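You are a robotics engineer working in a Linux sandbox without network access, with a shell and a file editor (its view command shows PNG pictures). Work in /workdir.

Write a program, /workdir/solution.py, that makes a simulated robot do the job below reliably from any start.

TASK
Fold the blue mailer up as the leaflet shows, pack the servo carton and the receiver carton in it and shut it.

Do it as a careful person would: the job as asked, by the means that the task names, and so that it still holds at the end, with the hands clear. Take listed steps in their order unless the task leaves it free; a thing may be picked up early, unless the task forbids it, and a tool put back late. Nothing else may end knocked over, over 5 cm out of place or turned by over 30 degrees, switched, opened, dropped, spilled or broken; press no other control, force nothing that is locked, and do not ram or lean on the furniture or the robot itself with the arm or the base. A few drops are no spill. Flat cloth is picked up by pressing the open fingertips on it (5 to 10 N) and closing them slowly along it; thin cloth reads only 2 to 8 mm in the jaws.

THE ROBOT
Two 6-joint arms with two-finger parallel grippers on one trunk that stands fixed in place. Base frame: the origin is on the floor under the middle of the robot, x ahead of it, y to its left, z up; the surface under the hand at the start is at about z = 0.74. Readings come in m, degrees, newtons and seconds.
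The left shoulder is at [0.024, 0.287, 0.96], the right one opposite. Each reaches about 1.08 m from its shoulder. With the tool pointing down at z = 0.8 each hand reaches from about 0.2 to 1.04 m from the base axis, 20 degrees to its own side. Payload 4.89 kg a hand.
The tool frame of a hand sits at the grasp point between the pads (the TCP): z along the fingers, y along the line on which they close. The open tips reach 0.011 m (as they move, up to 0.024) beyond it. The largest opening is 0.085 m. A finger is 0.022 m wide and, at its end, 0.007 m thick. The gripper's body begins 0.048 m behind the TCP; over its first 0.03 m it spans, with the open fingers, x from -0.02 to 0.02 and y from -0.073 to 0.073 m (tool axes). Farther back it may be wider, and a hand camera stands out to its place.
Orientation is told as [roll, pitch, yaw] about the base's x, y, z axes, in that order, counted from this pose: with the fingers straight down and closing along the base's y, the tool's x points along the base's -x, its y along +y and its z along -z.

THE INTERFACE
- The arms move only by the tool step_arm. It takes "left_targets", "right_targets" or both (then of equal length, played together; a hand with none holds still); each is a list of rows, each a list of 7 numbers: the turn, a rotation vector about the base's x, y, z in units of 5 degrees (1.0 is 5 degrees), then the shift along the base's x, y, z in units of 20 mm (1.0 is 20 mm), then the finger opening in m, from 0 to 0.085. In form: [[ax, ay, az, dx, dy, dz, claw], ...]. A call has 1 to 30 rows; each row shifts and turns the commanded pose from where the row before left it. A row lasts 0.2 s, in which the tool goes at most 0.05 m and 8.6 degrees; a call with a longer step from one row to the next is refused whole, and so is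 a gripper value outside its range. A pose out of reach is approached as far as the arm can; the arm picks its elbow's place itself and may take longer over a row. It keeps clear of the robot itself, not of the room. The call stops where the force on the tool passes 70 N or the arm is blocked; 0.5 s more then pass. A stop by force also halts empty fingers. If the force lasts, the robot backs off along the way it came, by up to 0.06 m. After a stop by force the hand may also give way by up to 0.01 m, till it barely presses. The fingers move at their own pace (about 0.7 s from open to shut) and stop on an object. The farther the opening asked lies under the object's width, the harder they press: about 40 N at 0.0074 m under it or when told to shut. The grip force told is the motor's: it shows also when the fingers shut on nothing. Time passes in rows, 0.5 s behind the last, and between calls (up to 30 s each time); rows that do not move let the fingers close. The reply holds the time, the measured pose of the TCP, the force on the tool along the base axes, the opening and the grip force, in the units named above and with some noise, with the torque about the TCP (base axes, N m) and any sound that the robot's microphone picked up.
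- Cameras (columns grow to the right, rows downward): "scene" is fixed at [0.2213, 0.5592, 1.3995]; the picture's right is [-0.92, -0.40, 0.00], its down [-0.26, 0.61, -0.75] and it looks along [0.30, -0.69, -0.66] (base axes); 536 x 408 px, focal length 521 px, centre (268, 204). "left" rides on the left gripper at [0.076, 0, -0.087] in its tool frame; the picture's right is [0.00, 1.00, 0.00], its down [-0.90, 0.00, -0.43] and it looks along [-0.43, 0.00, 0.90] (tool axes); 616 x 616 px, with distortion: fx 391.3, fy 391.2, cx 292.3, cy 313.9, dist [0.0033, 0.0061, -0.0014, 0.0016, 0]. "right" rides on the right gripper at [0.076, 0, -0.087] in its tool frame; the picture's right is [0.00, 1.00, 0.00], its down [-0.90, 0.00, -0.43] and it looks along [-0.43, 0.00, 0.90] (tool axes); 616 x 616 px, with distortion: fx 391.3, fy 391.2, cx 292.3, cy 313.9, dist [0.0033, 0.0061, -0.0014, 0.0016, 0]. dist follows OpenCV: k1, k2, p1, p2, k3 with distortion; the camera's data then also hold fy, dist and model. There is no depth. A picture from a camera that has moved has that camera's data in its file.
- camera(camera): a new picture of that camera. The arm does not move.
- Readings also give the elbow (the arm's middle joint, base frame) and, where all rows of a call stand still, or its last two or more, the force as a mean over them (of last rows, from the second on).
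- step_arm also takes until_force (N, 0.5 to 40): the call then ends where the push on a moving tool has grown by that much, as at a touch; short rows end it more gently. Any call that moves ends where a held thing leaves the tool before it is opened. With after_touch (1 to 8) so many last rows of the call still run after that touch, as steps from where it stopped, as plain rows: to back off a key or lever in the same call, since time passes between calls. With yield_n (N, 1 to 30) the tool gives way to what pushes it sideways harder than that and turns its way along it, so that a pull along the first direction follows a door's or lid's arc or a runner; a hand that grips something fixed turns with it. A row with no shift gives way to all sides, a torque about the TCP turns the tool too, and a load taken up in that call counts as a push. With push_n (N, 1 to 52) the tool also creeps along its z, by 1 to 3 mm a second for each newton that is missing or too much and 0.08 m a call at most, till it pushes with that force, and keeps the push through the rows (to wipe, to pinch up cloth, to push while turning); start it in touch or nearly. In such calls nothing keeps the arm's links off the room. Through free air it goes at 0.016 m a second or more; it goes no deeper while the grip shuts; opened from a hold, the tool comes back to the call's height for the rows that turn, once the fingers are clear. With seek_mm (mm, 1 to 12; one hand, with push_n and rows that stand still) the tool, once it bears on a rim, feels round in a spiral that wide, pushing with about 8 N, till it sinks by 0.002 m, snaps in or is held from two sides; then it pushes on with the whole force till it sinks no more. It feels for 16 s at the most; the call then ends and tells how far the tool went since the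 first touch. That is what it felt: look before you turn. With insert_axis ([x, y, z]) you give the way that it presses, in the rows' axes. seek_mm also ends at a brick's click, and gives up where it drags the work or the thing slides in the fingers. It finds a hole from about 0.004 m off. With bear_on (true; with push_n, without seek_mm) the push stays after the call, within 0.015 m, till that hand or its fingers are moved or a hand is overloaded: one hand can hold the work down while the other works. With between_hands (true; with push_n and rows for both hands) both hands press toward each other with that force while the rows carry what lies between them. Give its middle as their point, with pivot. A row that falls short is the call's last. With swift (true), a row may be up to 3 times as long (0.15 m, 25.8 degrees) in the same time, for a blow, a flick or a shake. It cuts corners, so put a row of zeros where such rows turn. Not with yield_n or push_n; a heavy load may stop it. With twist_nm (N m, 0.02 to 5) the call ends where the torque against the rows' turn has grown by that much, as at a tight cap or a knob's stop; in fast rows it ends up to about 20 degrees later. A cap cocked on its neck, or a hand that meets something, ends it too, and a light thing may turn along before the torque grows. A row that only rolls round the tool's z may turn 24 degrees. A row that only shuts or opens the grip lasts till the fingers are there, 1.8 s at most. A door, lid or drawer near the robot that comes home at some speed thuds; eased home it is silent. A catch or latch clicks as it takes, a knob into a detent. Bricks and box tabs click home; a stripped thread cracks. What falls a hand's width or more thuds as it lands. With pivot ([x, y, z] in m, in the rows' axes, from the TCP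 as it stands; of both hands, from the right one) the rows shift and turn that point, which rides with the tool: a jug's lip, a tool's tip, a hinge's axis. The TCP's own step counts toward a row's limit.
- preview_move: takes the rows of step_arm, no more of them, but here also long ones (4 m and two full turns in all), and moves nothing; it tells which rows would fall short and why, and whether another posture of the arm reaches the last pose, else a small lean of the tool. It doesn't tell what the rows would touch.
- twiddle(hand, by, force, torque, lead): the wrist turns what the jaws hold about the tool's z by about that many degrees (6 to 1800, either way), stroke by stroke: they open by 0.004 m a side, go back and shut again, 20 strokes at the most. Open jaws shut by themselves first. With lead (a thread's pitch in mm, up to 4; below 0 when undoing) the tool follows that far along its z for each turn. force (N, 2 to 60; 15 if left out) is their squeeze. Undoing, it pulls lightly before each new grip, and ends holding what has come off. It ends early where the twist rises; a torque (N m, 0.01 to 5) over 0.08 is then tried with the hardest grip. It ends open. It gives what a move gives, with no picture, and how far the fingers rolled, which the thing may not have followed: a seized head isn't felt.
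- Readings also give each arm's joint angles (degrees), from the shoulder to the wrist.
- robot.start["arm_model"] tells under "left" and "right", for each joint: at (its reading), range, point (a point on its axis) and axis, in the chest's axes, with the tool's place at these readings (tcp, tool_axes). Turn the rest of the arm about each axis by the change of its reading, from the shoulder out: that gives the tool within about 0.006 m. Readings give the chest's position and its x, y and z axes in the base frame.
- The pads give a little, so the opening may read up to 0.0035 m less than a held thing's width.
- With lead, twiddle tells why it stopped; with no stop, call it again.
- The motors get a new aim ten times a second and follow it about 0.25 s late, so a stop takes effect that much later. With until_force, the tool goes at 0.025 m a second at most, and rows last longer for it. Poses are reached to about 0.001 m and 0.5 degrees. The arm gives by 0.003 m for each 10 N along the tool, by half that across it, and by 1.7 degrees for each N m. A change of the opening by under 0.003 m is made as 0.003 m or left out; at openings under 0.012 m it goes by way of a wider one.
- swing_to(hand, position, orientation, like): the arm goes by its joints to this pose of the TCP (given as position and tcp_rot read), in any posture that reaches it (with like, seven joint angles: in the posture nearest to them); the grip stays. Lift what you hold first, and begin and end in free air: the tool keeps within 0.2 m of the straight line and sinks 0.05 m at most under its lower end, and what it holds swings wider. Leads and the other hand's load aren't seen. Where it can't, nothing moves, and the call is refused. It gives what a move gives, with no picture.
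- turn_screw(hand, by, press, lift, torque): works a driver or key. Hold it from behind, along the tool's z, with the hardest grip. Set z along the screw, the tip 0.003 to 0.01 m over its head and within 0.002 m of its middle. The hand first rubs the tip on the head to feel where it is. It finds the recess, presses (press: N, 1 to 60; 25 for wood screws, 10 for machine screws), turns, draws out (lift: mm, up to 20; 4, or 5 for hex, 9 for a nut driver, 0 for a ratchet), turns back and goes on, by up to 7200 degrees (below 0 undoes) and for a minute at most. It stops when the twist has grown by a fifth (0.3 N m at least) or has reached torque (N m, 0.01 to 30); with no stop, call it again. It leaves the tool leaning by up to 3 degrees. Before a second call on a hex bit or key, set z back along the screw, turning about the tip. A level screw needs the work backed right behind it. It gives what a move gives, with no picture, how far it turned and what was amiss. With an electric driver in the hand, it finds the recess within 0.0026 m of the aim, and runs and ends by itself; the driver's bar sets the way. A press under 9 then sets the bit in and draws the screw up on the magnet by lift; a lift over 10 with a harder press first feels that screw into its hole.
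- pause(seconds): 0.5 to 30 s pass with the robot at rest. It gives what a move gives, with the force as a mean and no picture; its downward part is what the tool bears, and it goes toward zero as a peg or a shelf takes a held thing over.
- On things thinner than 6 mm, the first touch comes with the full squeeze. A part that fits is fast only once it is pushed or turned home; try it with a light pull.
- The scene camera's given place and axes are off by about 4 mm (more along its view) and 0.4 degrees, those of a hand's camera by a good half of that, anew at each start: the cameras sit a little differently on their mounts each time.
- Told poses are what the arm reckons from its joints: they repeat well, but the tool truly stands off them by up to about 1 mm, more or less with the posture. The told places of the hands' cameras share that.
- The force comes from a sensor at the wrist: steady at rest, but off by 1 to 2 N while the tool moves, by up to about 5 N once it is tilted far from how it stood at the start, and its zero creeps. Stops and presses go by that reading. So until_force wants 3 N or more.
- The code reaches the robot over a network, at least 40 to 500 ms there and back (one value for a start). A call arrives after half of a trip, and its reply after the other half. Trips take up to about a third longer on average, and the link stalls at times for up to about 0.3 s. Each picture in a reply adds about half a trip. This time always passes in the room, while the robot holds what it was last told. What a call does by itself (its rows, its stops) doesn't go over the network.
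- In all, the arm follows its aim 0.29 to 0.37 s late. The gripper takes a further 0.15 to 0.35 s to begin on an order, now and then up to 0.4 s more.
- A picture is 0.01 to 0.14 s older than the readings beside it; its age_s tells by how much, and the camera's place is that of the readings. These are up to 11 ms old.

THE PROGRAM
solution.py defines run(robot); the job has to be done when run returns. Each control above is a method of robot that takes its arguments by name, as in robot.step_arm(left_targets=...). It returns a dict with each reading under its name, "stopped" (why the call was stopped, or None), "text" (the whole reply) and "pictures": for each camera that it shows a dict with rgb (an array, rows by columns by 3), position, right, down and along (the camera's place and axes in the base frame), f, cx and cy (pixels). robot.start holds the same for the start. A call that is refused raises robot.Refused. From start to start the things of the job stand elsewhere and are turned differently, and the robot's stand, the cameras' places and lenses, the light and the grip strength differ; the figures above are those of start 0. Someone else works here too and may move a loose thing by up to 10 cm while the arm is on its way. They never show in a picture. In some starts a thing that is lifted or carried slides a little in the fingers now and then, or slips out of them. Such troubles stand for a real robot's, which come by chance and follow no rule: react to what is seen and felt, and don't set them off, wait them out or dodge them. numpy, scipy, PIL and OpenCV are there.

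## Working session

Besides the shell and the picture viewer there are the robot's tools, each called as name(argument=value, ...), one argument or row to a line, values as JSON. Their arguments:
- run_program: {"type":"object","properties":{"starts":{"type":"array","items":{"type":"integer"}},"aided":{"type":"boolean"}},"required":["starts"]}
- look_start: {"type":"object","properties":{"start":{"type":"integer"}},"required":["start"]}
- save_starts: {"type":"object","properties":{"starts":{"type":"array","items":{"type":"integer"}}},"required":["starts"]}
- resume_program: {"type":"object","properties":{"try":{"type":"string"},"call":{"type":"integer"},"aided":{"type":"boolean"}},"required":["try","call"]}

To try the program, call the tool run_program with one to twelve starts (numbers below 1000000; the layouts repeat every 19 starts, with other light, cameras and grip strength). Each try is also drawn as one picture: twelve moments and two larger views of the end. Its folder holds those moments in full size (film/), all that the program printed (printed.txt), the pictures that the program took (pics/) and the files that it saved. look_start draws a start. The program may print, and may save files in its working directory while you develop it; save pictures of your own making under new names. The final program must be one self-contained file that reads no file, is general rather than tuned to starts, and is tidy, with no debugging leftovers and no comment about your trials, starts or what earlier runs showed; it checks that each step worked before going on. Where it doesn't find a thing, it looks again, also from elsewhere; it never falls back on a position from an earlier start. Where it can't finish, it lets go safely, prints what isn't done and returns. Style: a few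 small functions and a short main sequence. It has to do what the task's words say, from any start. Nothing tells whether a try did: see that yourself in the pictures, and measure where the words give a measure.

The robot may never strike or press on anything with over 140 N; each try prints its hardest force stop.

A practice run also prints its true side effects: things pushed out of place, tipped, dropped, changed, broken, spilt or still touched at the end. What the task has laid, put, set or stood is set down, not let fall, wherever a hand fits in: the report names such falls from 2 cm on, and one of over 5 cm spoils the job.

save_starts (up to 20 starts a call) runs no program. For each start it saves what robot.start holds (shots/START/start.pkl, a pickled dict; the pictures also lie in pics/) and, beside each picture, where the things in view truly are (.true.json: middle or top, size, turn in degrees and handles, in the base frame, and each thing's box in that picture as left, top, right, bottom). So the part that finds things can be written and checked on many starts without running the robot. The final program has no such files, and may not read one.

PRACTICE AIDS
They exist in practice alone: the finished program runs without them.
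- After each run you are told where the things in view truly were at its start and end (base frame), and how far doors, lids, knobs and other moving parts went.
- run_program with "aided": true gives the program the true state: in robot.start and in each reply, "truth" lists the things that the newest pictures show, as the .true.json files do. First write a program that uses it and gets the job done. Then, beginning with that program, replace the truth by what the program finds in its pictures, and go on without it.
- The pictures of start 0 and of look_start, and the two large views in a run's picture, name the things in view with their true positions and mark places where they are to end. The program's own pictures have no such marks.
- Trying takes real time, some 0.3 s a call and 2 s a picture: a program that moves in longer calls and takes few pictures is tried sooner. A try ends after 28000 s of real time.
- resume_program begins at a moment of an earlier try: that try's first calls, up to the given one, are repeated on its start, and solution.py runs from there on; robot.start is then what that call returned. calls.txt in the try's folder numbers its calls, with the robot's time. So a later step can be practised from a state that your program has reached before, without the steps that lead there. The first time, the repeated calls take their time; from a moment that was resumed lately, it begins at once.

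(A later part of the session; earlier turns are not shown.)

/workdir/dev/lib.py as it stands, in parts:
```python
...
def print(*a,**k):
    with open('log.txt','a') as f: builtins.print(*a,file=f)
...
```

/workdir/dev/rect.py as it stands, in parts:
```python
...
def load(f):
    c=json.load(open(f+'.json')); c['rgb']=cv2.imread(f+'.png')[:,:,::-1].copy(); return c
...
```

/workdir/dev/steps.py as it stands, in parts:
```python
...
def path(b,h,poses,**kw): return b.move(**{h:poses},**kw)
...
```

```bash
cd /workdir; cat dev/rect.py dev/top.py dev/mont.py; ls runs | tail -50; cat shots/1/pics/000_scene.true.json | head -120; python -c "
import pickle
s=pickle.load(open('shots/1/start.pkl','rb'))
print(s.keys()); print(s['text']); print({k:(v if k!='rgb' else v.shape) for k,v in s['pictures']['left'].items()}); print({k:(v if k!='rgb' else v.shape) for k,v in s['pictures']['scene'].items()}); print(s['arm_model'])"
```

```text
import cv2,json,numpy as np
def load(f):
    c=json.load(open(f+'.json')); c['rgb']=cv2.imread(f+'.png')[:,:,::-1].copy(); return c
def project(c,P):
    d=np.asarray(P,float)-np.array(c['position'])
    z=d@np.array(c['along']); x=d@np.array(c['right'])/z; y=d@np.array(c['down'])/z
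    if 'dist' in c:
        k1,k2,p1,p2,k3=c['dist']; r=x*x+y*y; g=1+k1*r+k2*r*r+k3*r**3
        x,y=x*g+2*p1*x*y+p2*(r+2*x*x),y*g+p1*(r+2*y*y)+2*p2*x*y
    return np.stack([c['f']*x+c['cx'],c.get('fy',c['f'])*y+c['cy']],-1)
def rectify(c,o,yaw,z,xr,yr,res):
    a=np.radians(yaw); ex=np.array([np.cos(a),np.sin(a),0]); ey=np.array([-np.sin(a),np.cos(a),0])
    X,Y=np.meshgrid(np.arange(xr[0],xr[1],res),np.arange(yr[1],yr[0],-res))
    P=np.array([o[0],o[1],z])+X[...,None]*ex+Y[...,None]*ey
    uv=project(c,P).astype(np.float32)
    return cv2.remap(c['rgb'],uv[...,0],uv[...,1],cv2.INTER_CUBIC)
if __name__=='__main__':
    c=load('runs/002_start3/pics/022_right')
    im=rectify(c,[0.494,0.077],134,0.743,(-0.25,0.25),(-0.14,0.31),1/3000)[:,:,::-1].copy()
    im=np.clip(im*1.5,0,255).astype(np.uint8)
    for x in range(-240,250,20):
        cv2.putText(im,str(x),(int((x+250)*3)-12,12),0,0.4,(0,0,0),1)
        for y in range(-140,310,20): cv2.circle(im,(int((x+250)*3),int((310-y)*3)),1,(0,0,255),-1)
    for y in range(-140,310,20): cv2.putText(im,str(y),(0,int((310-y)*3)+4),0,0.4,(0,0,0),1)
    cv2.imwrite('dev/m.png',im)
import sys,cv2,numpy as np
sys.path.insert(0,'/workdir/dev')
from rect import *
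def top(c,res=0.003):
    # world top view: up = +x, left = +y
    im=rectify(c,[0,0],-90,0.74,(-0.7,0.7),(0.1,1.3),res)[:,:,::-1].copy()
    for x in np.arange(0.2,1.3,0.1):
        cv2.putText(im,'%.1f'%x,(0,int((1.3-x)/res)+4),0,0.35,(0,0,255),1)
        for y in np.arange(-0.6,0.7,0.1): cv2.circle(im,(int((0.7-y)/res),int((1.3-x)/res)),1,(0,0,255),-1)
    return im
if __name__=='__main__':
    ims=[top(load(f'shots/{s}/pics/000_scene'),0.0036) for s in sys.argv[1:]]
    for im,s in zip(ims,sys.argv[1:]): cv2.putText(im,s,(30,20),0,0.7,(0,255,0),2)
    while len(ims)%4: ims.append(ims[0]*0)
    cv2.imwrite('dev/m.png',np.vstack([np.hstack(ims[i:i+4]) for i in range(0,len(ims),4)]))
import cv2,sys,numpy as np,glob,os
def mont(files,out,cols=3,size=None,flip=False,label=True):
    ims=[]
    for f in files:
        im=cv2.imread(f)
        if flip and 'scene' not in f: im=np.ascontiguousarray(im[::-1,::-1])
        if size:
            s=size/max(im.shape[:2]); im=cv2.resize(im,None,fx=s,fy=s,interpolation=cv2.INTER_AREA if s<1 else cv2.INTER_CUBIC)
        if label: cv2.putText(im,os.path.basename(f)[:-4],(4,16),0,0.55,(0,0,255),2)
        ims.append(im)
    H=max(i.shape[0] for i in ims);W=max(i.shape[1] for i in ims)
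    rows=(len(ims)+cols-1)//cols
    M=np.zeros((H*rows,W*cols,3),np.uint8)
    for k,im in enumerate(ims): M[k//cols*H:k//cols*H+im.shape[0],k%cols*W:k%cols*W+im.shape[1]]=im
    cv2.imwrite(out,M)
if __name__=='__main__':
    mont(sys.argv[5:],sys.argv[1],int(sys.argv[2]),int(sys.argv[3]) or None,int(sys.argv[4]))
002_start3
003_start1
004_start1
005_start1
006_start14
007_start14
008_start1
009_start1
010_start1
011_start1
012_start1
013_start1
014_start1
015_start1
016_start1
017_start1
018_start1
019_start1
020_start1
021_start1
022_start1
023_start1
024_start1
025_start1
026_start1
027_start1
028_start1
029_start1
030_start1
031_start1
032_start1
033_start1
034_start1
035_start1
036_start1
037_start1
038_start1
039_start1
040_start1
{"time_s": 0.0, "things": [{"name": "blue mailer", "centre": [0.58, -0.047, 0.741], "size": [0.196, 0.113, 0.003], "yaw": -93.0, "tilt": 0, "foot_top_z": [0.74, 0.743], "box": [247, 159, 324, 228]}, {"name": "servo carton", "centre": [0.626, 0.366, 0.749], "size": [0.058, 0.036, 0.018], "yaw": -173.0, "tilt": 0, "foot_top_z": [0.74, 0.758], "box": [180, 339, 223, 370]}, {"name": "blue mailer inside", "top": [0.584, -0.047, 0.743], "size": [0.152, 0.086], "yaw": -93.0}, {"name": "receiver carton", "centre": [0.716, -0.247, 0.748], "size": [0.052, 0.034, 0.017], "yaw": 23.0, "tilt": 0, "foot_top_z": [0.74, 0.757], "box": [254, 121, 261, 135]}, {"name": "blue mailer right inner wall", "centre": [0.568, -0.245, 0.741], "handles": [[0.567, -0.269, 0.741]], "moves": "turns", "axis": [-1.0, 0.06, 0.0], "pivot": [0.57, -0.214, 0.741], "now": 0.0, "shut_open": [90.0, 0.0], "box": [284, 129, 332, 150]}, {"name": "blue mailer right wall top", "centre": [0.57, -0.211, 0.741], "moves": "turns", "axis": [-1.0, 0.06, 0.0], "pivot": [0.571, -0.208, 0.741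], "now": 0.0, "shut_open": [90.0, 0.0], "box": [283, 143, 328, 152]}, {"name": "blue mailer right outer wall", "centre": [0.572, -0.176, 0.741], "moves": "turns", "axis": [-1.0, 0.06, 0.0], "pivot": [0.574, -0.145, 0.741], "now": -0.0, "shut_open": [90.0, 0.0], "box": [274, 144, 330, 168]}, {"name": "blue mailer right back ear", "centre": [0.66, -0.172, 0.741], "handles": [[0.655, -0.191, 0.741]], "moves": "turns", "axis": [-1.0, 0.06, 0.0], "pivot": [0.663, -0.147, 0.741], "now": 0.0, "shut_open": [90.0, 0.0], "box": [249, 144, 278, 160]}, {"name": "blue mailer right front ear", "centre": [0.487, -0.161, 0.741], "handles": [[0.489, -0.181, 0.741]], "moves": "turns", "axis": [-1.0, 0.06, 0.0], "pivot": [0.486, -0.136, 0.741], "now": -0.0, "shut_open": [90.0, 0.0], "box": [325, 156, 351, 173]}, {"name": "blue mailer left inner wall", "centre": [0.592, 0.152, 0.741], "handles": [[0.593, 0.175, 0.741]], "moves": "turns", "axis": [1.0, -0.06, 0.0], "pivot": [0.59, 0.121, 0.741], "now": 0.0, "shut_open": [90.0, 0.0], "box": [227, 241, 291, 278]}, {"name": "blue mailer right lid wing", "centre": [0.748, -0.167, 0.741], "handles": [[0.758, -0.19, 0.741]], "moves": "turns", "axis": [-1.0, 0.06, 0.0], "pivot": [0.748, -0.144, 0.741], "now": 0.0, "shut_open": [90.0, 0.0], "box": [217, 143, 246, 157]}, {"name": "blue mailer left wall top", "centre": [0.59, 0.118, 0.741], "moves": "turns", "axis": [1.0, -0.06, 0.0], "pivot": [0.59, 0.114, 0.741], "now": 0.0, "shut_open": [90.0, 0.0], "box": [236, 238, 292, 253]}, {"name": "blue mailer back wall", "centre": [0.668, -0.052, 0.741], "moves": "turns", "axis": [-0.06, -1.0, 0.0], "pivot": [0.637, -0.05, 0.741], "now": -0.0, "shut_open": [90.0, 0.0], "box": [217, 155, 274, 216]}, {"name": "blue mailer left outer wall", "centre": [0.588,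 0.083, 0.741], "moves": "turns", "axis": [1.0, -0.06, 0.0], "pivot": [0.586, 0.051, 0.741], "now": -0.0, "shut_open": [90.0, 0.0], "box": [235, 216, 302, 252]}, {"name": "blue mailer front wall", "centre": [0.493, -0.041, 0.741], "moves": "turns", "axis": [0.06, 1.0, 0.0], "pivot": [0.524, -0.043, 0.741], "now": 0.0, "shut_open": [90.0, 0.0], "box": [302, 169, 351, 234]}, {"name": "blue mailer left front ear", "centre": [0.501, 0.078, 0.741], "handles": [[0.506, 0.097, 0.741]], "moves": "turns", "axis": [1.0, -0.06, 0.0], "pivot": [0.497, 0.053, 0.741], "now": -0.0, "shut_open": [90.0, 0.0], "box": [298, 227, 333, 251]}]}dict_keys(['stopped', 'text', 'time_s', 'left_position', 'left_tcp_rot', 'left_ft_force', 'left_moment', 'left_opening', 'left_finger_force', 'left_joint angles', 'left_elbow', 'right_position', 'right_tcp_rot', 'right_ft_force', 'right_moment', 'right_opening', 'right_finger_force', 'right_joint angles', 'right_elbow', 'chest position', 'chest axes', 'pictures', 'arm_model'])
time_s: 0.0
left_position: [0.5858, 0.268, 1.0601]
left_tcp_rot: [0.0, 0.0, 0.0]
left_ft_force: [0.0, 0.0, 0.0]
left_moment: [0.0, 0.0, 0.0]
left_opening: 0.0853
left_finger_force: 0.0
left_joint angles: [1.9, 6.3, 0.0, 95.5, 101.8, 90.0, 1.9]
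left_elbow: [0.1069, 0.411, 1.382]
right_position: [0.6011, -0.243, 1.0394]
right_tcp_rot: [0.0, 0.0, 0.0]
right_ft_force: [0.0, 0.0, 0.0]
right_moment: [0.0, 0.0, 0.0]
right_opening: 0.0853
right_finger_force: 0.1
right_joint angles: [4.5, 10.0, 0.0, 94.4, 104.3, 90.0, 4.5]
right_elbow: [0.1331, -0.4069, 1.3792]
chest position: [-0.0001, 0.0, 0.9601]
chest axes: [[1.0, 0.0, 0.0], [0.0, 1.0, 0.0], [0.0, 0.0, 1.0]]
{'position': array([0.51  , 0.2679, 1.1477]), 'right': array([-3.0e-04,  1.0e+00, -1.7e-03]), 'down': array([0.9026, 0.001 , 0.4305]), 'along': array([ 0.4305, -0.0014, -0.9026]), 'f': 391.3, 'cx': 292.3, 'cy': 313.9, 'fy': 391.2, 'dist': array([ 0.0033,  0.0061, -0.0014,  0.0016,  0.    ]), 'model': 'radial', 'age_s': 0.048, 'rgb': (616, 616, 3)}
{'position': array([0.4249, 0.7385, 1.4233]), 'right': array([-0.9728, -0.2319,  0.    ]), 'down': array([-0.155 ,  0.6503, -0.7437]), 'along': array([ 0.1724, -0.7234, -0.6685]), 'f': 496.3, 'cx': 268.0, 'cy': 204.0, 'age_s': 0.071, 'rgb': (408, 536, 3)}
{'left': {'at': [1.93, 6.33, 0.0, 95.48, 101.85, 89.96, 1.9], 'range': [[-170.0, 170.0], [-95.0, 112.0], [0.0, 0.0], [2.0, 164.0], [-66.0, 273.0], [-170.0, 170.0], [-175.0, 175.0]], 'point': [[0.06, 0.42, 0.0], [0.0553, 0.2821, 0.0], [0.0553, 0.2821, 0.0], [0.1066, 0.4114, 0.4224], [0.4901, 0.3985, 0.3421], [0.4858, 0.2715, 0.3421], [0.5858, 0.2681, 0.2422]], 'axis': [[0.0, 0.0, -1.0], [0.0337, 0.9994, 0.0], [0.0, 0.0, 0.0], [0.0337, 0.9994, 0.0], [-0.0337, -0.9994, 0.0], [0.9994, -0.0337, 0.0005], [-0.0005, 0.0007, 1.0]], 'slides': [False, False, False, False, False, False, False], 'tcp': [0.5859, 0.268, 0.1001], 'tool_axes': [[-1.0, 0.0006, -0.0005], [0.0006, 1.0, -0.0007], [0.0005, -0.0007, -1.0]]}, 'right': {'at': [4.49, 9.99, 0.0, 94.36, 104.3, 90.0, 4.48], 'range':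 [[-170.0, 170.0], [-95.0, 112.0], [0.0, 0.0], [2.0, 164.0], [-66.0, 273.0], [-170.0, 170.0], [-175.0, 175.0]], 'point': [[0.06, -0.42, 0.0], [0.0492, -0.2824, 0.0], [0.0492, -0.2824, 0.0], [0.1329, -0.4072, 0.4186], [0.5115, -0.3775, 0.3215], [0.5016, -0.2509, 0.3215], [0.6012, -0.243, 0.2214]], 'axis': [[0.0, 0.0, 1.0], [-0.0784, 0.9969, 0.0], [0.0, 0.0, 0.0], [-0.0784, 0.9969, 0.0], [0.0784, -0.9969, 0.0], [-0.9969, -0.0784, 0.0007], [-0.0007, 0.0, -1.0]], 'slides': [False, False, False, False, False, False, False], 'tcp': [0.6011, -0.243, 0.0793], 'tool_axes': [[-1.0, -0.0003, 0.0007], [-0.0003, 1.0, 0.0], [-0.0007, 0.0, -1.0]]}}
```

View /workdir/start0/pics/000_scene.png

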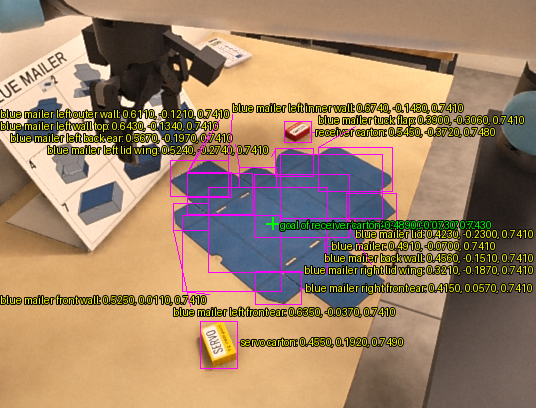

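```bash
cd /workdir; ls pics dev; ls runs/002_start3/pics | head -80; for r in 036 038 039 040; do ls runs/${r}_start1/pics | tr '\n' ' '; echo; done; cat runs/040_start1/log.txt; cat runs/039_start1/log.txt
```

```text
dev:
__pycache__
grip.py
last.sh
lib.py
m.png
m1.png
m2.png
mont.py
rect.py
steps.py
summ.py
top.py

pics:
000_left.json
000_left.png
000_right.json
000_right.png
000_scene.json
000_scene.png
003_right.json
003_right.png
006_right.json
006_right.png
008_right.json
008_right.png
010_right.json
010_right.png
012_right.json
012_right.png
015_right.json
015_right.png
017_right.json
017_right.png
019_right.json
019_right.png
022_right.json
022_right.png
024_right.json
024_right.png
025_scene.json
025_scene.png
067_scene.json 067_scene.png 068_scene.json 068_scene.png 073_scene.json 073_scene.png 088_scene.json 088_scene.png 097_scene.json 097_scene.png 104_scene.json 104_scene.png 117_scene.json 117_scene.png 124_scene.json 124_scene.png 137_scene.json 137_scene.png 
166_scene.json 166_scene.png 172_scene.json 172_scene.png 226_scene.json 226_scene.png 227_right.json 227_right.png 
229_right.json 229_right.png 230_scene.json 230_scene.png 234_scene.json 234_scene.png 258_scene.json 258_scene.png 275_scene.json 275_scene.png 
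278_scene.json 278_scene.png 279_scene.json 279_scene.png 280_left.json 280_left.png 281_right.json 281_right.png 305_scene.json 305_scene.png 
#1 t=559.4 start r:(300.5,-21.1,220.8) F(-0.0,-0.2,0.0) o40 l:(-298.4,-20.2,220.1) F(-0.5,0.1,-0.6) o0 F=90 B=89 Lwing=93 Rwing=92 |M0,0,1 y-88 t0 
#4 t=566.4 stop r:(300.4,-20.7,220.6) F(0.5,-0.5,0.1) o40 l:(0.7,68.3,29.4) F(-0.9,0.0,0.0) o0 F=90 B=89 Lwing=93 Rwing=92 |M0,0,1 y-88 t0 
#6 t=572.7 (0, 55, 0, 36) r:(0.8,60.4,198.3) F(-0.1,0.2,-0.1) o60 l:(0.5,68.2,29.4) F(-0.5,-0.4,0.0) o0 F=90 B=89 Lwing=93 Rwing=92 |M0,0,1 y-88 t0 
#7 t=574.5 (5, 75, 0, 38) r:(0.6,39.8,182.6) F(0.6,0.2,1.3) o60 l:(0.5,68.2,29.4) F(-0.6,-0.2,0.0) o0 F=90 B=91 lid=6 Lwing=93 Rwing=92 |M1,-0,1 y-88 t0 
#8 t=576.4 (10, 92, 0, 41) r:(0.6,27.2,165.2) F(0.0,0.3,2.7) o60 l:(0.5,68.2,29.4) F(-0.8,-0.4,0.1) o0 F=90 B=91 lid=11 Lwing=93 Rwing=92 |M1,-0,1 y-88 t0 
#9 t=578.2 (25, 98, 8, 42) r:(0.3,3.4,147.0) F(-0.9,0.0,2.8) o61 l:(0.5,68.2,29.4) F(-0.6,-0.3,0.2) o0 F=90 B=91 lid=27 Lwing=93 Rwing=92 |M0,0,1 y-88 t0 
#10 t=580.1 (40, 104, 15, 42) r:(0.1,-11.3,123.8) F(-0.2,-0.8,2.9) o61 l:(0.5,68.3,29.5) F(-0.8,0.1,0.1) o0 F=90 B=91 lid=41 Lwing=93 Rwing=91 |M0,4,1 y-88 t0 
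#11 t=581.9 (52, 109, 20, 42) r:(0.2,-18.4,102.7) F(1.2,-1.8,2.4) o61 l:(0.4,68.6,29.6) F(-0.8,1.3,0.4) o0 F=90 B=91 lid=54 Lwing=93 Rwing=91 |M0,4,1 y-88 t0 
#12 t=583.7 (58, 111, 20, 42) r:(0.3,-18.3,92.0) F(-0.3,-2.8,2.6) o61 l:(0.4,68.8,29.7) F(-0.5,1.8,0.8) o0 F=90 B=91 lid=59 Lwing=93 Rwing=91 |M0,5,1 y-88 t0 
#13 t=585.9 down r:(0.8,-17.7,84.1) F(0.6,-1.3,3.5) o60 l:(0.4,68.7,29.6) F(-1.0,1.7,0.4) o0 F=90 B=91 lid=60 Lwing=93 Rwing=91 |M0,4,1 y-88 t0 
#14 t=587.1 down r:(0.4,-18.6,77.3) F(0.3,-0.7,6.3) o60 l:(0.4,68.6,29.5) F(-1.2,1.4,-0.1) o0 F=89 B=91 lid=70 Lwing=93 Rwing=91 |M0,4,1 y-88 t0 
#15 t=588.8 down r:(0.3,-36.7,73.1) F(-0.7,1.4,3.0) o85 l:(0.5,68.2,29.4) F(-1.3,-0.6,0.5) o0 F=89 B=91 lid=76 Lwing=93 Rwing=91 |M-0,-1,1 y-88 t0 
#16 t=590.6 down r:(0.3,-61.9,70.1) F(0.2,1.2,2.6) o85 l:(0.6,68.2,29.4) F(-1.2,-0.4,0.2) o0 F=89 B=91 lid=83 Lwing=93 Rwing=91 |M0,-24,1 y-88 t0 
#17 t=592.0 down r:(0.2,-71.5,65.9) F(-0.1,1.4,3.0) o85 l:(0.6,68.2,29.4) F(-1.0,-0.6,0.5) o0 F=89 B=91 lid=88 Lwing=93 Rwing=91 |M1,-33,1 y-88 t0 
#18 t=593.2 down r:(0.4,-72.2,63.0) F(0.3,-0.0,4.6) o85 l:(0.6,68.2,29.5) F(-1.1,-0.6,0.3) o0 F=89 B=91 lid=91 Lwing=93 Rwing=91 |M1,-33,1 y-88 t0 
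#19 t=598.9  r:(0.4,-72.2,63.0) F(0.2,0.3,4.5) o85 l:(0.6,68.2,29.5) F(-1.3,-0.5,0.2) o0 F=89 B=91 lid=91 Lwing=93 Rwing=91 |M1,-33,1 y-88 t0 
#20 t=601.8 off r:(0.0,-72.5,101.3) F(-0.2,0.0,-0.5) o85 l:(0.6,68.3,29.4) F(-1.1,-0.5,0.1) o0 F=89 B=91 lid=91 Lwing=93 Rwing=91 |M1,-33,1 y-88 t0 
#21 t=612.5  r:(0.0,-72.5,101.3) F(-0.1,0.2,-0.6) o85 l:(0.5,68.3,29.4) F(-1.2,-0.7,0.2) o0 F=89 B=91 lid=91 Lwing=93 Rwing=91 |M1,-33,1 y-88 t0 
#25 t=622.0 end r:(299.6,12.6,218.7) F(-0.3,-0.4,-0.2) o85 l:(-300.5,13.0,219.4) F(-0.6,0.6,-0.2) o0 F=89 B=91 lid=91 Lwing=93 Rwing=91 |M0,0,1 y-88 t0 
#1 t=446.0 start r:(300.3,-20.0,219.8) F(0.1,-0.3,-0.1) o30 F=89 B=89 |M0,0,1 y-89 t0 
#5 t=453.1 held r:(300.3,-20.1,219.9) F(0.2,-0.0,0.2) o30 F=89 B=89 |M0,0,2 y-89 t0 
#7 t=460.4 grasped r:(50.5,55.7,196.2) F(0.0,0.9,-1.7) o3 F=89 B=90 |M0,0,2 y-89 t0 
#8 t=463.2 tuck50 r:(50.0,54.0,188.1) F(-0.5,0.2,-0.8) o3 F=89 B=88 lid=-4 tuck=55 |M0,1,2 y-88 t0 
   >> ['the right forearm leant on something, up to 58 N', 'stopped in row 10 (right hand): the arm was blocked (forearm on something outside); the commanded pose is now the measured one']
#9 t=466.0 tuck100 r:(49.9,51.8,173.3) F(-0.4,1.4,-1.9) o3 F=89 B=87 lid=-4 tuck=97 |M1,3,2 y-88 t0 STOP
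   >> ['the right forearm leant on something, up to 55 N', 'hardest press of base, trunk or arm so far: 53 N', 'stopped in row 2 (right hand): the arm was blocked (forearm on something outside); the commanded pose is now the measured one']
   >> ['the right forearm leant on something, up to 19 N', 'hardest press of base, trunk or arm so far: 53 N']
   >> ['hardest press of base, trunk or arm so far: 53 N']
#13 t=476.5 tuck done r:(114.8,-1.3,213.0) F(0.5,3.1,-2.4) o40 F=89 B=89 tuck=56 |M1,4,3 y-88 t0 
   >> ['hardest press of base, trunk or arm so far: 53 N']
   >> ['hardest press of base, trunk or arm so far: 53 N']
   >> ['hardest press of base, trunk or arm so far: 53 N']
#16 t=489.7 wing45 r:(125.3,35.4,120.6) F(0.6,4.3,-2.7) o0 F=89 B=91 lid=6 Rwing=33 |M2,2,4 y-90 t1 
   >> ['hardest press of base, trunk or arm so far: 53 N']
#17 t=492.2 wing90 r:(93.5,14.6,120.8) F(1.3,3.3,-2.3) o0 F=89 B=91 lid=5 Rwing=87 |M2,2,5 y-89 t1 
   >> ['hardest press of base, trunk or arm so far: 53 N']
#18 t=494.6 wing135 r:(64.0,20.4,121.0) F(1.6,1.5,-1.3) o0 F=89 tuck=56 Rwing=129 |M1,4,4 y-88 t1 
   >> ['hardest press of base, trunk or arm so far: 53 N']
#19 t=496.9 wing170 r:(48.1,37.6,120.8) F(1.7,1.7,-2.2) o0 F=89 lid=-3 tuck=56 Rwing=156 |M1,4,4 y-88 t1 
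#20 t=502.5  r:(48.1,37.6,120.7) F(1.2,1.9,-2.2) o0 F=89 lid=-3 tuck=56 Rwing=156 |M1,4,4 y-88 t1 
   >> ['hardest press of base, trunk or arm so far: 53 N']
   >> ['hardest press of base, trunk or arm so far: 53 N']
#22 t=507.8 wing done r:(179.1,19.3,120.3) F(-0.9,2.2,-2.3) o0 F=89 B=90 Rwing=92 |M2,4,3 y-89 t0 
   >> ['hardest press of base, trunk or arm so far: 53 N']
   >> ['hardest press of base, trunk or arm so far: 53 N']
   >> ['hardest press of base, trunk or arm so far: 53 N']
   >> ['hardest press of base, trunk or arm so far: 53 N']
#27 t=517.4 swap r:(298.5,-27.7,220.7) F(-0.3,-0.2,0.0) o0 F=90 B=90 Rwing=92 |M0,0,1 y-88 t0 
   >> ['hardest press of base, trunk or arm so far: 53 N']
   >> ['hardest press of base, trunk or arm so far: 53 N']
   >> ['hardest press of base, trunk or arm so far: 53 N']
   >> ['hardest press of base, trunk or arm so far: 53 N']
   >> ['hardest press of base, trunk or arm so far: 53 N']
#32 t=531.3 wing45 l:(-125.3,35.4,119.7) F(-2.1,1.3,0.0) o0 F=90 B=91 lid=6 Lwing=30 Rwing=92 |M-1,-2,3 y-87 t1 
   >> ['hardest press of base, trunk or arm so far: 53 N']
#33 t=533.7 wing90 l:(-93.4,14.5,120.2) F(-1.8,-0.2,0.4) o0 F=90 B=91 lid=4 Lwing=86 Rwing=92 |M-1,-1,3 y-87 t1 
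   >> ['hardest press of base, trunk or arm so far: 53 N']
#34 t=536.2 wing135 l:(-63.5,20.1,120.4) F(-2.2,-1.1,0.2) o0 F=90 B=91 Lwing=132 Rwing=92 |M0,0,3 y-88 t1 
   >> ['hardest press of base, trunk or arm so far: 53 N']
#35 t=538.4 wing170 l:(-47.4,37.6,119.8) F(-1.5,-2.1,0.3) o0 F=90 B=90 lid=-4 Lwing=159 Rwing=92 |M0,1,2 y-88 t0 
#36 t=544.1  l:(-47.4,37.7,119.8) F(-1.1,-1.9,0.4) o0 F=90 B=89 lid=-4 Lwing=159 Rwing=92 |M0,1,2 y-88 t0 
   >> ['hardest press of base, trunk or arm so far: 53 N']
   >> ['hardest press of base, trunk or arm so far: 53 N']
#38 t=549.4 wing done l:(-178.9,19.7,119.8) F(0.1,-0.0,0.3) o0 F=90 B=89 Lwing=93 Rwing=92 |M0,1,1 y-88 t0 
   >> ['hardest press of base, trunk or arm so far: 53 N']
   >> ['hardest press of base, trunk or arm so far: 53 N']
   >> ['hardest press of base, trunk or arm so far: 53 N']
   >> ['hardest press of base, trunk or arm so far: 53 N']
#43 t=559.1 end l:(-298.6,-20.1,219.9) F(-0.5,0.0,-0.6) o0 F=90 B=89 Rwing=92 |M0,0,1 y-88 t0 
```

```bash
cd /workdir; python dev/top.py 0 1 2 3 4 5 6 7 8 9 10 11 12 13 14 15 16 17 18 && python -c "
import cv2; im=cv2.imread('dev/m.png'); print(im.shape)"
```

```text
(1670, 1556, 3)
```

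View /workdir/dev/m.png

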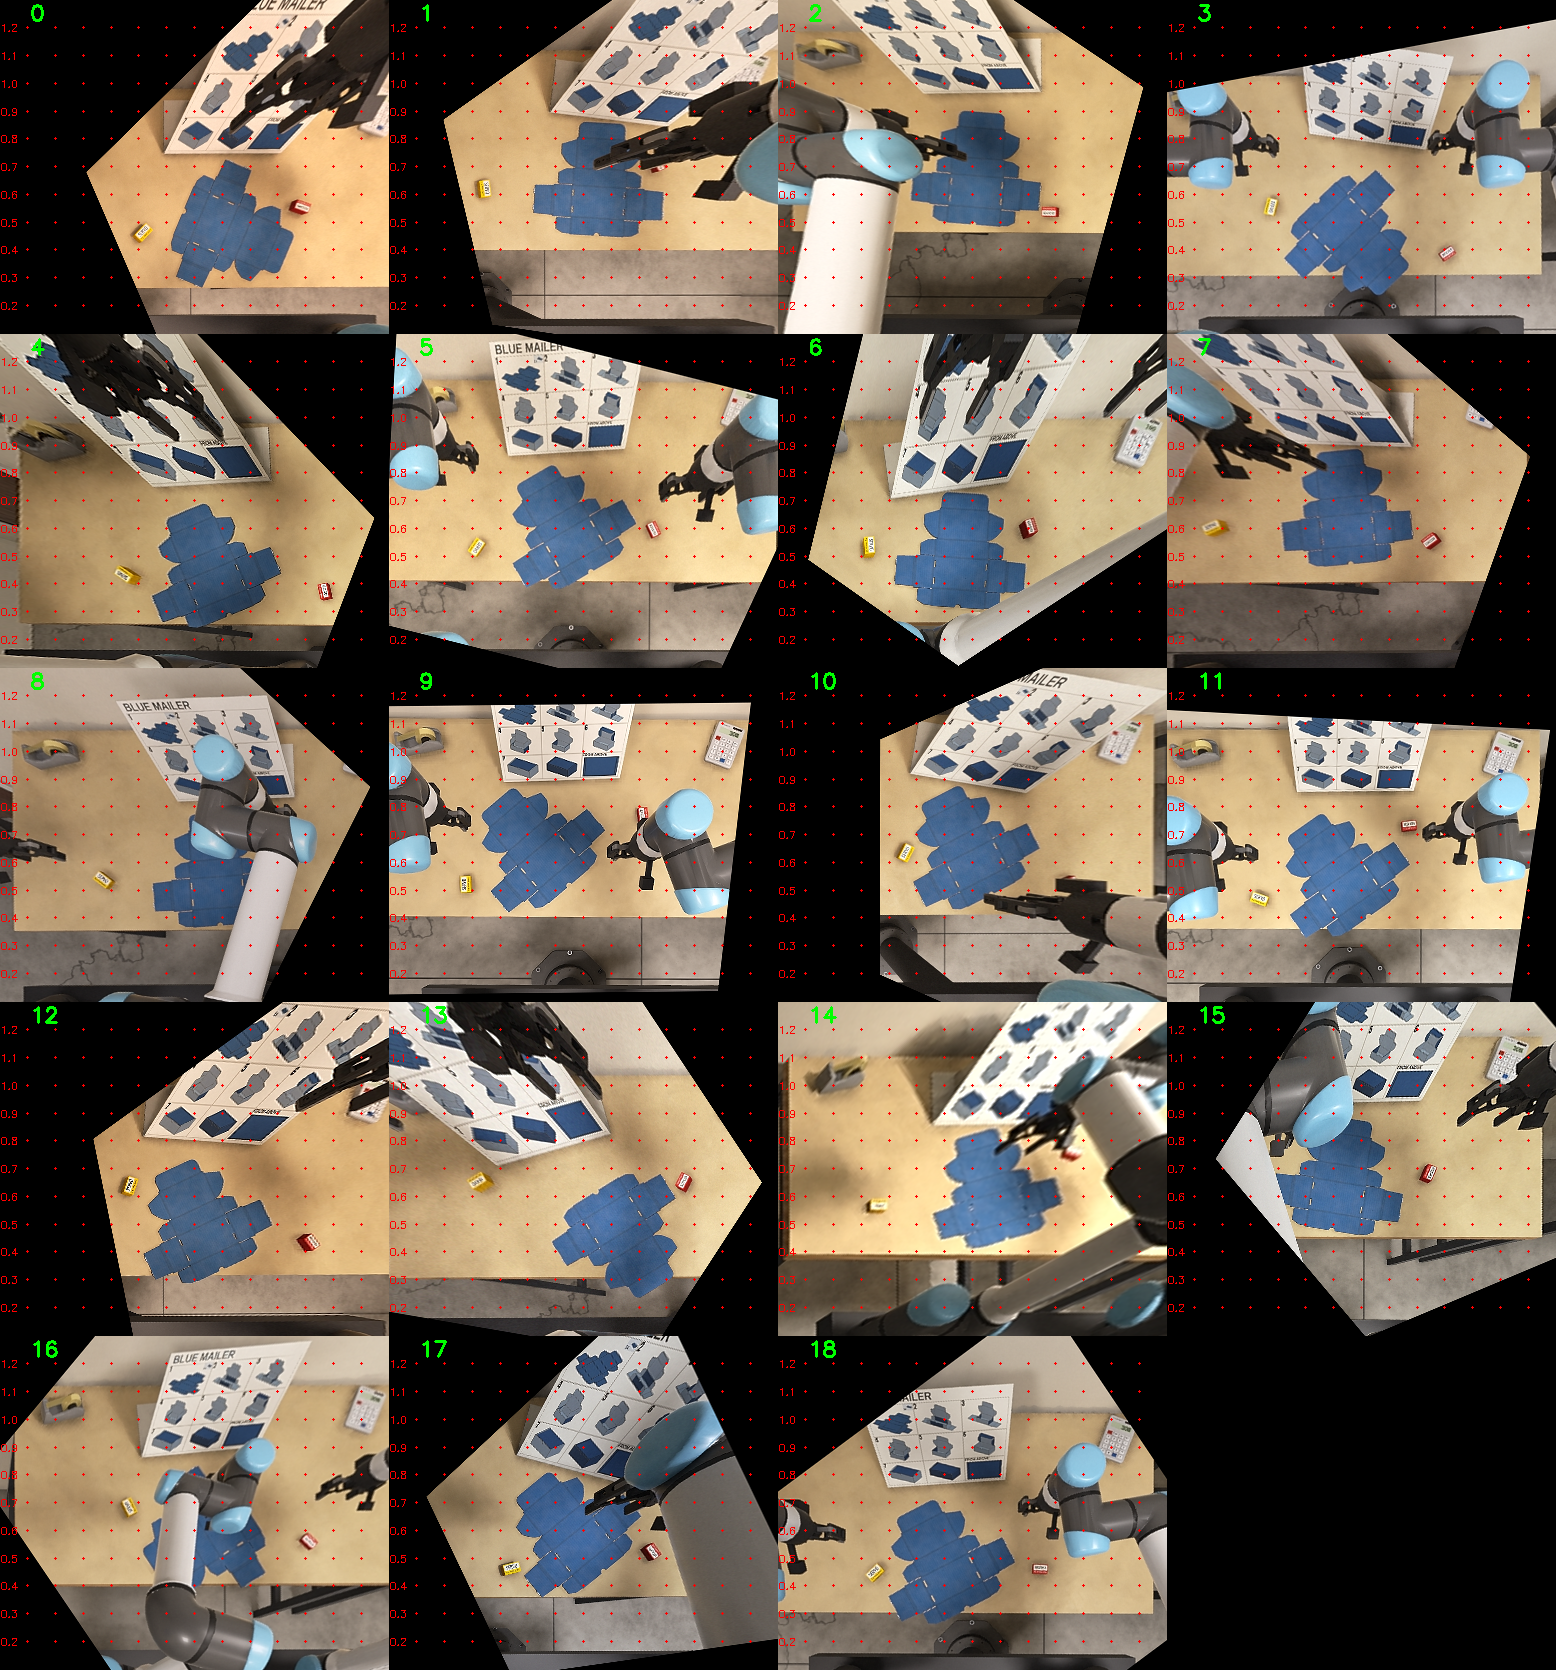

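```bash
cd /workdir; python dev/mont.py dev/m1.png 3 616 1 runs/002_start3/pics/{003,006,008,010,012,015}_right.png
```

```text
(no output)
```

View /workdir/dev/m1.png

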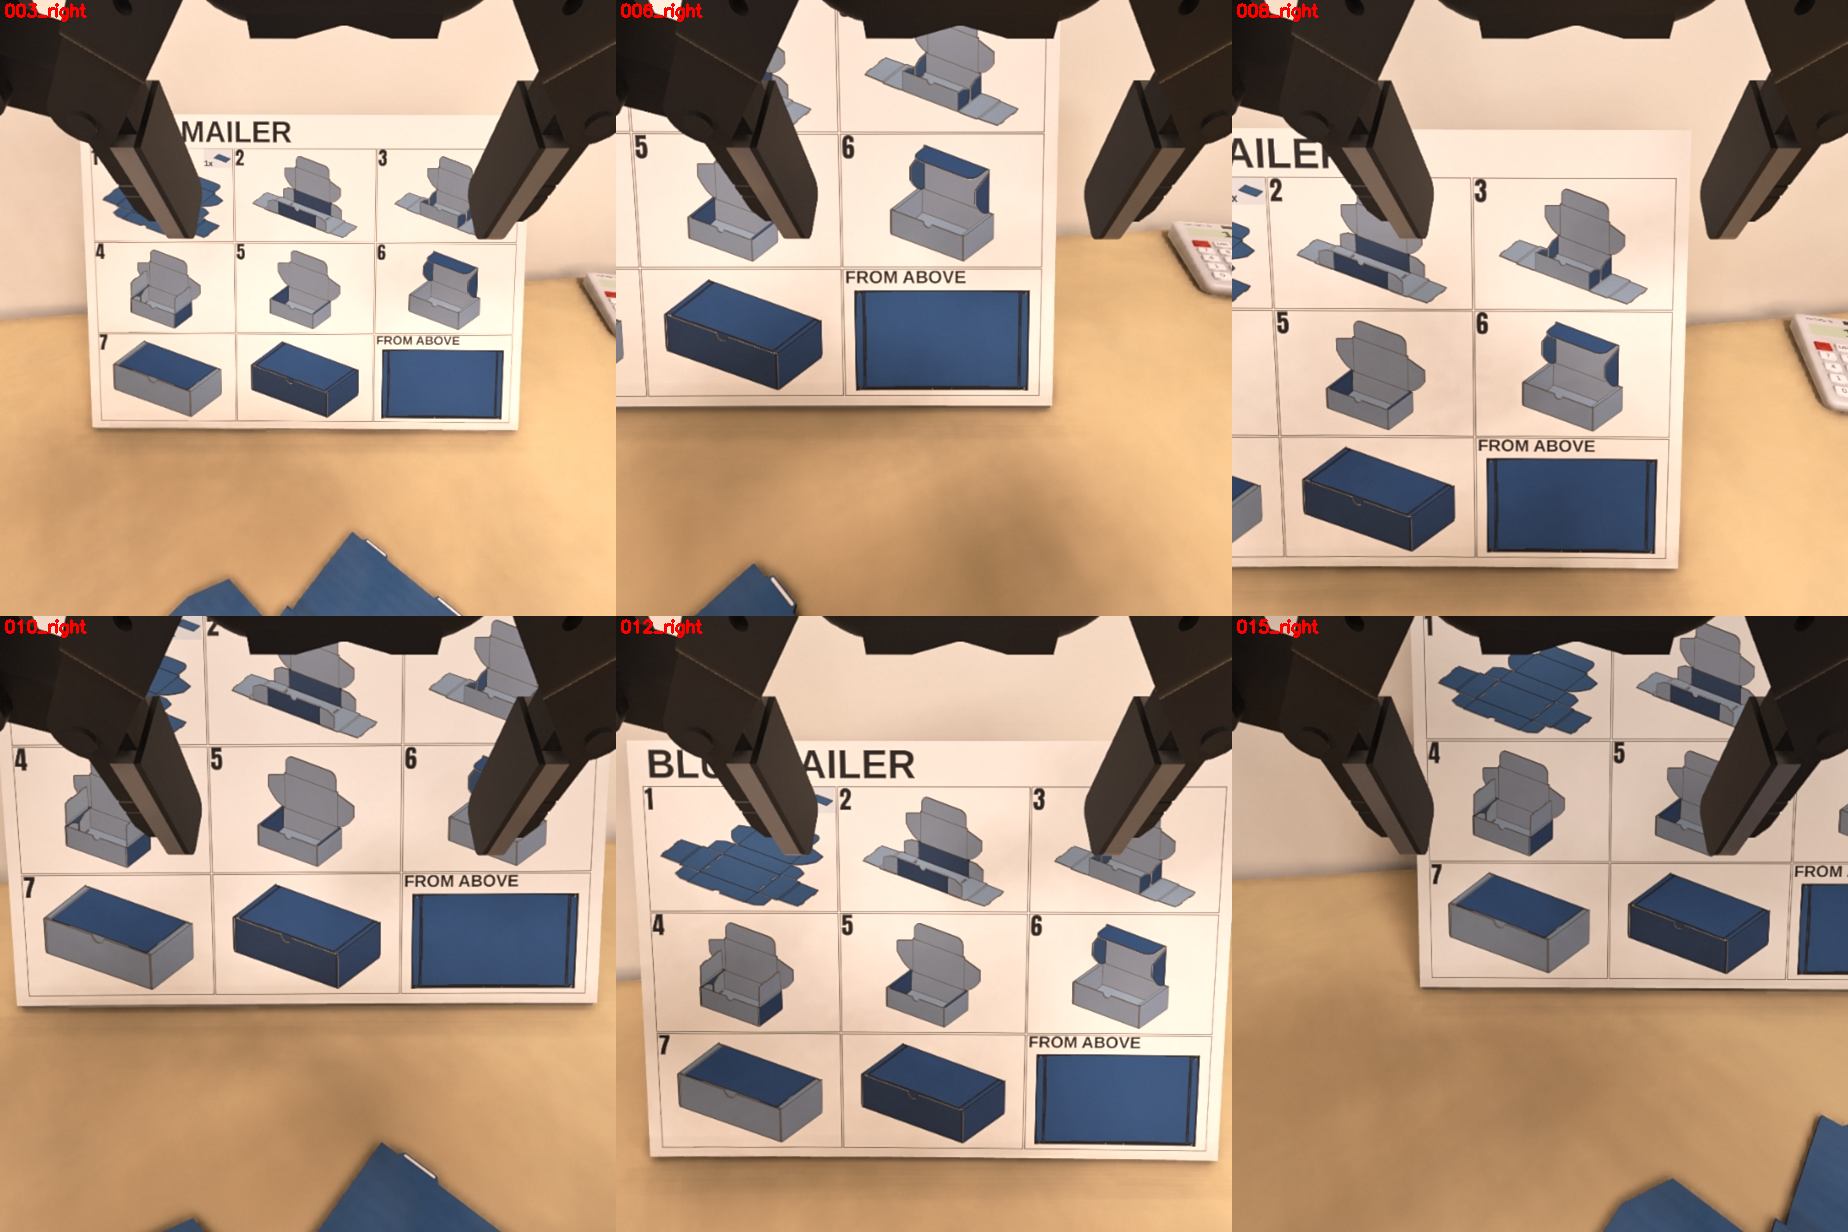

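```bash
cd /workdir; cat > dev/colour.py <<'E'
import sys,json,numpy as np,cv2
sys.path.insert(0,'dev')
from rect import *
def stat(p):
    p=p.reshape(-1,3).astype(float)+4
    u=np.log(p[:,0]/p[:,2]); v=np.log(p[:,0]/p[:,1]); return u,v,p.max(1)
for s in range(19):
  for c in ('left','right'):
    cam=load(f'shots/{s}/pics/000_{c}'); T=json.load(open(f'shots/{s}/pics/000_{c}.true.json'))['things']
    im=cv2.GaussianBlur(cam['rgb'],(0,0),0.8); u,v,b=stat(im)
    warm=(u>0.3)&(b>70); ut,vt,bt=np.median(u[warm]),np.median(v[warm]),np.median(b[warm])
    out=f'{s:2d}{c[0]} table u{ut:.2f} v{vt:.2f} b{bt:.0f}'
    blue=u<-0.15
    if blue.sum()>2000: out+=f' blue u{np.percentile(u[blue],50):.2f} b{np.median(b[blue]):.0f}'
    uf,vf,bf=stat(im[590:,:]); out+=f' body u{np.median(uf):.2f} b{np.median(bf):.0f}'
    for t in T:
        if 'carton' in t['name'] and 'goal' not in t['name']:
            l,tp,r,bo=[max(0,x) for x in t['box']]; uu,vv,bb=stat(im[tp:bo,l:r])
            if len(uu)>300:
                if 'servo' in t['name']: w=uu-vv; k=w>np.percentile(w,75); out+=f' yellow u{np.median(uu[k]):.2f} v{np.median(vv[k]):.2f}'
                else: k=vv>np.percentile(vv,75); out+=f' red u{np.median(uu[k]):.2f} v{np.median(vv[k]):.2f}'
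    print(out)
E
python dev/colour.py
```

```text
Traceback (most recent call last):
  File "/workdir/dev/colour.py", line 18, in <module>
    l,tp,r,bo=[max(0,x) for x in t['box']]; uu,vv,bb=stat(im[tp:bo,l:r])
                                 ~^^^^^^^
KeyError: 'box'
```

```bash
cd /workdir; sed -i "s/if 'carton' in t\['name'\] and 'goal' not in t\['name'\]:/if 'carton' in t['name'] and 'box' in t:/" dev/colour.py; python dev/colour.py
```

```text
 0l table u0.54 v0.19 b232 blue u-0.59 b144 body u0.26 b53 yellow u2.08 v0.16
 0r table u0.50 v0.15 b216 blue u-0.63 b127 body u0.27 b42 red u1.43 v1.16
 1l table u0.44 v0.13 b213 blue u-0.66 b152 body u0.20 b41 yellow u2.59 v0.14
 1r table u0.44 v0.14 b244 blue u-0.63 b151 body u0.25 b49 red u1.39 v1.15
 2l table u0.55 v0.18 b167 blue u-0.65 b113 body u0.24 b25 yellow u2.48 v0.27
 2r table u0.37 v0.07 b203 blue u-0.79 b140 body u0.08 b135 red u1.06 v0.92
 3l table u0.38 v0.10 b184 blue u-0.77 b139 body u0.12 b38 yellow u2.29 v0.10
 3r table u0.55 v0.22 b236 blue u-0.56 b148 body u0.30 b46
 4l table u0.57 v0.21 b199 blue u-0.61 b136 body u0.25 b47
 4r table u0.54 v0.19 b207 blue u-0.64 b110 body u0.28 b200
 5l table u0.52 v0.17 b205 blue u-0.61 b135 body u0.27 b43 yellow u2.44 v0.17
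 5r table u0.45 v0.13 b214 blue u-0.64 b144 body u0.22 b38 red u1.24 v1.02
 6l table u0.34 v0.08 b195 blue u-0.82 b181 body u0.04 b45 yellow u2.38 v0.06
 6r table u0.45 v0.15 b184 blue u-0.72 b130 body u0.20 b43 red u1.43 v1.25
 7l table u0.50 v0.18 b187 blue u-0.67 b135 body u0.18 b43 yellow u2.76 v0.26
 7r table u0.49 v0.18 b209 blue u-0.65 b149 body u0.28 b35 red u1.28 v1.11
 8l table u0.46 v0.16 b196 blue u-0.69 b137 body u0.19 b46 yellow u2.24 v0.19
 8r table u0.44 v0.14 b228 blue u-0.71 b141 body u0.15 b41 red u1.41 v1.18
 9l table u0.46 v0.16 b256 blue u-0.67 b175 body u0.19 b57 yellow u2.26 v0.06
 9r table u0.40 v0.10 b223 blue u-0.73 b160 body u0.14 b39 red u1.44 v1.17
10l table u0.42 v0.12 b258 blue u-0.64 b189 body u0.19 b63 yellow u2.46 v0.08
10r table u0.52 v0.19 b208 blue u-0.64 b139 body u0.26 b44 red u1.26 v1.10
11l table u0.51 v0.17 b199 blue u-0.65 b139 body u0.23 b42 yellow u2.32 v0.19
11r table u0.46 v0.15 b219 blue u-0.71 b152 body u0.18 b47 red u1.61 v1.40
12l table u0.59 v0.22 b211 blue u-0.56 b134 body u0.30 b49 yellow u2.50 v0.23
12r table u0.57 v0.20 b210 blue u-0.60 b119 body u0.29 b48 red u1.21 v0.98
13l table u0.46 v0.17 b213 blue u-0.66 b149 body u0.18 b51 yellow u2.75 v0.32
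13r table u0.42 v0.15 b231 blue u-0.69 b140 body u0.22 b46 red u1.30 v1.10
14l table u0.46 v0.14 b220 blue u-0.68 b167 body u0.14 b32 yellow u2.64 v0.22
14r table u0.45 v0.13 b223 blue u-0.67 b133 body u0.21 b29 red u1.78 v1.44
15l table u0.45 v0.15 b218 blue u-0.69 b154 body u0.18 b47 yellow u2.25 v0.15
15r table u0.45 v0.15 b237 blue u-0.67 b166 body u0.20 b49 red u1.39 v1.20
16l table u0.43 v0.13 b212 blue u-0.68 b154 body u0.18 b47 yellow u2.56 v0.18
16r table u0.53 v0.20 b244 blue u-0.57 b138 body u0.30 b51 red u1.30 v1.10
17l table u0.44 v0.17 b206 blue u-0.72 b158 body u0.13 b38 yellow u2.53 v0.17
17r table u0.44 v0.16 b186 blue u-0.72 b128 body u0.22 b29 red u1.09 v0.96
18l table u0.45 v0.15 b190 blue u-0.73 b131 body u0.14 b33 yellow u2.04 v0.17
18r table u0.48 v0.18 b186 blue u-0.73 b130 body u0.20 b98 red u1.37 v1.24
```

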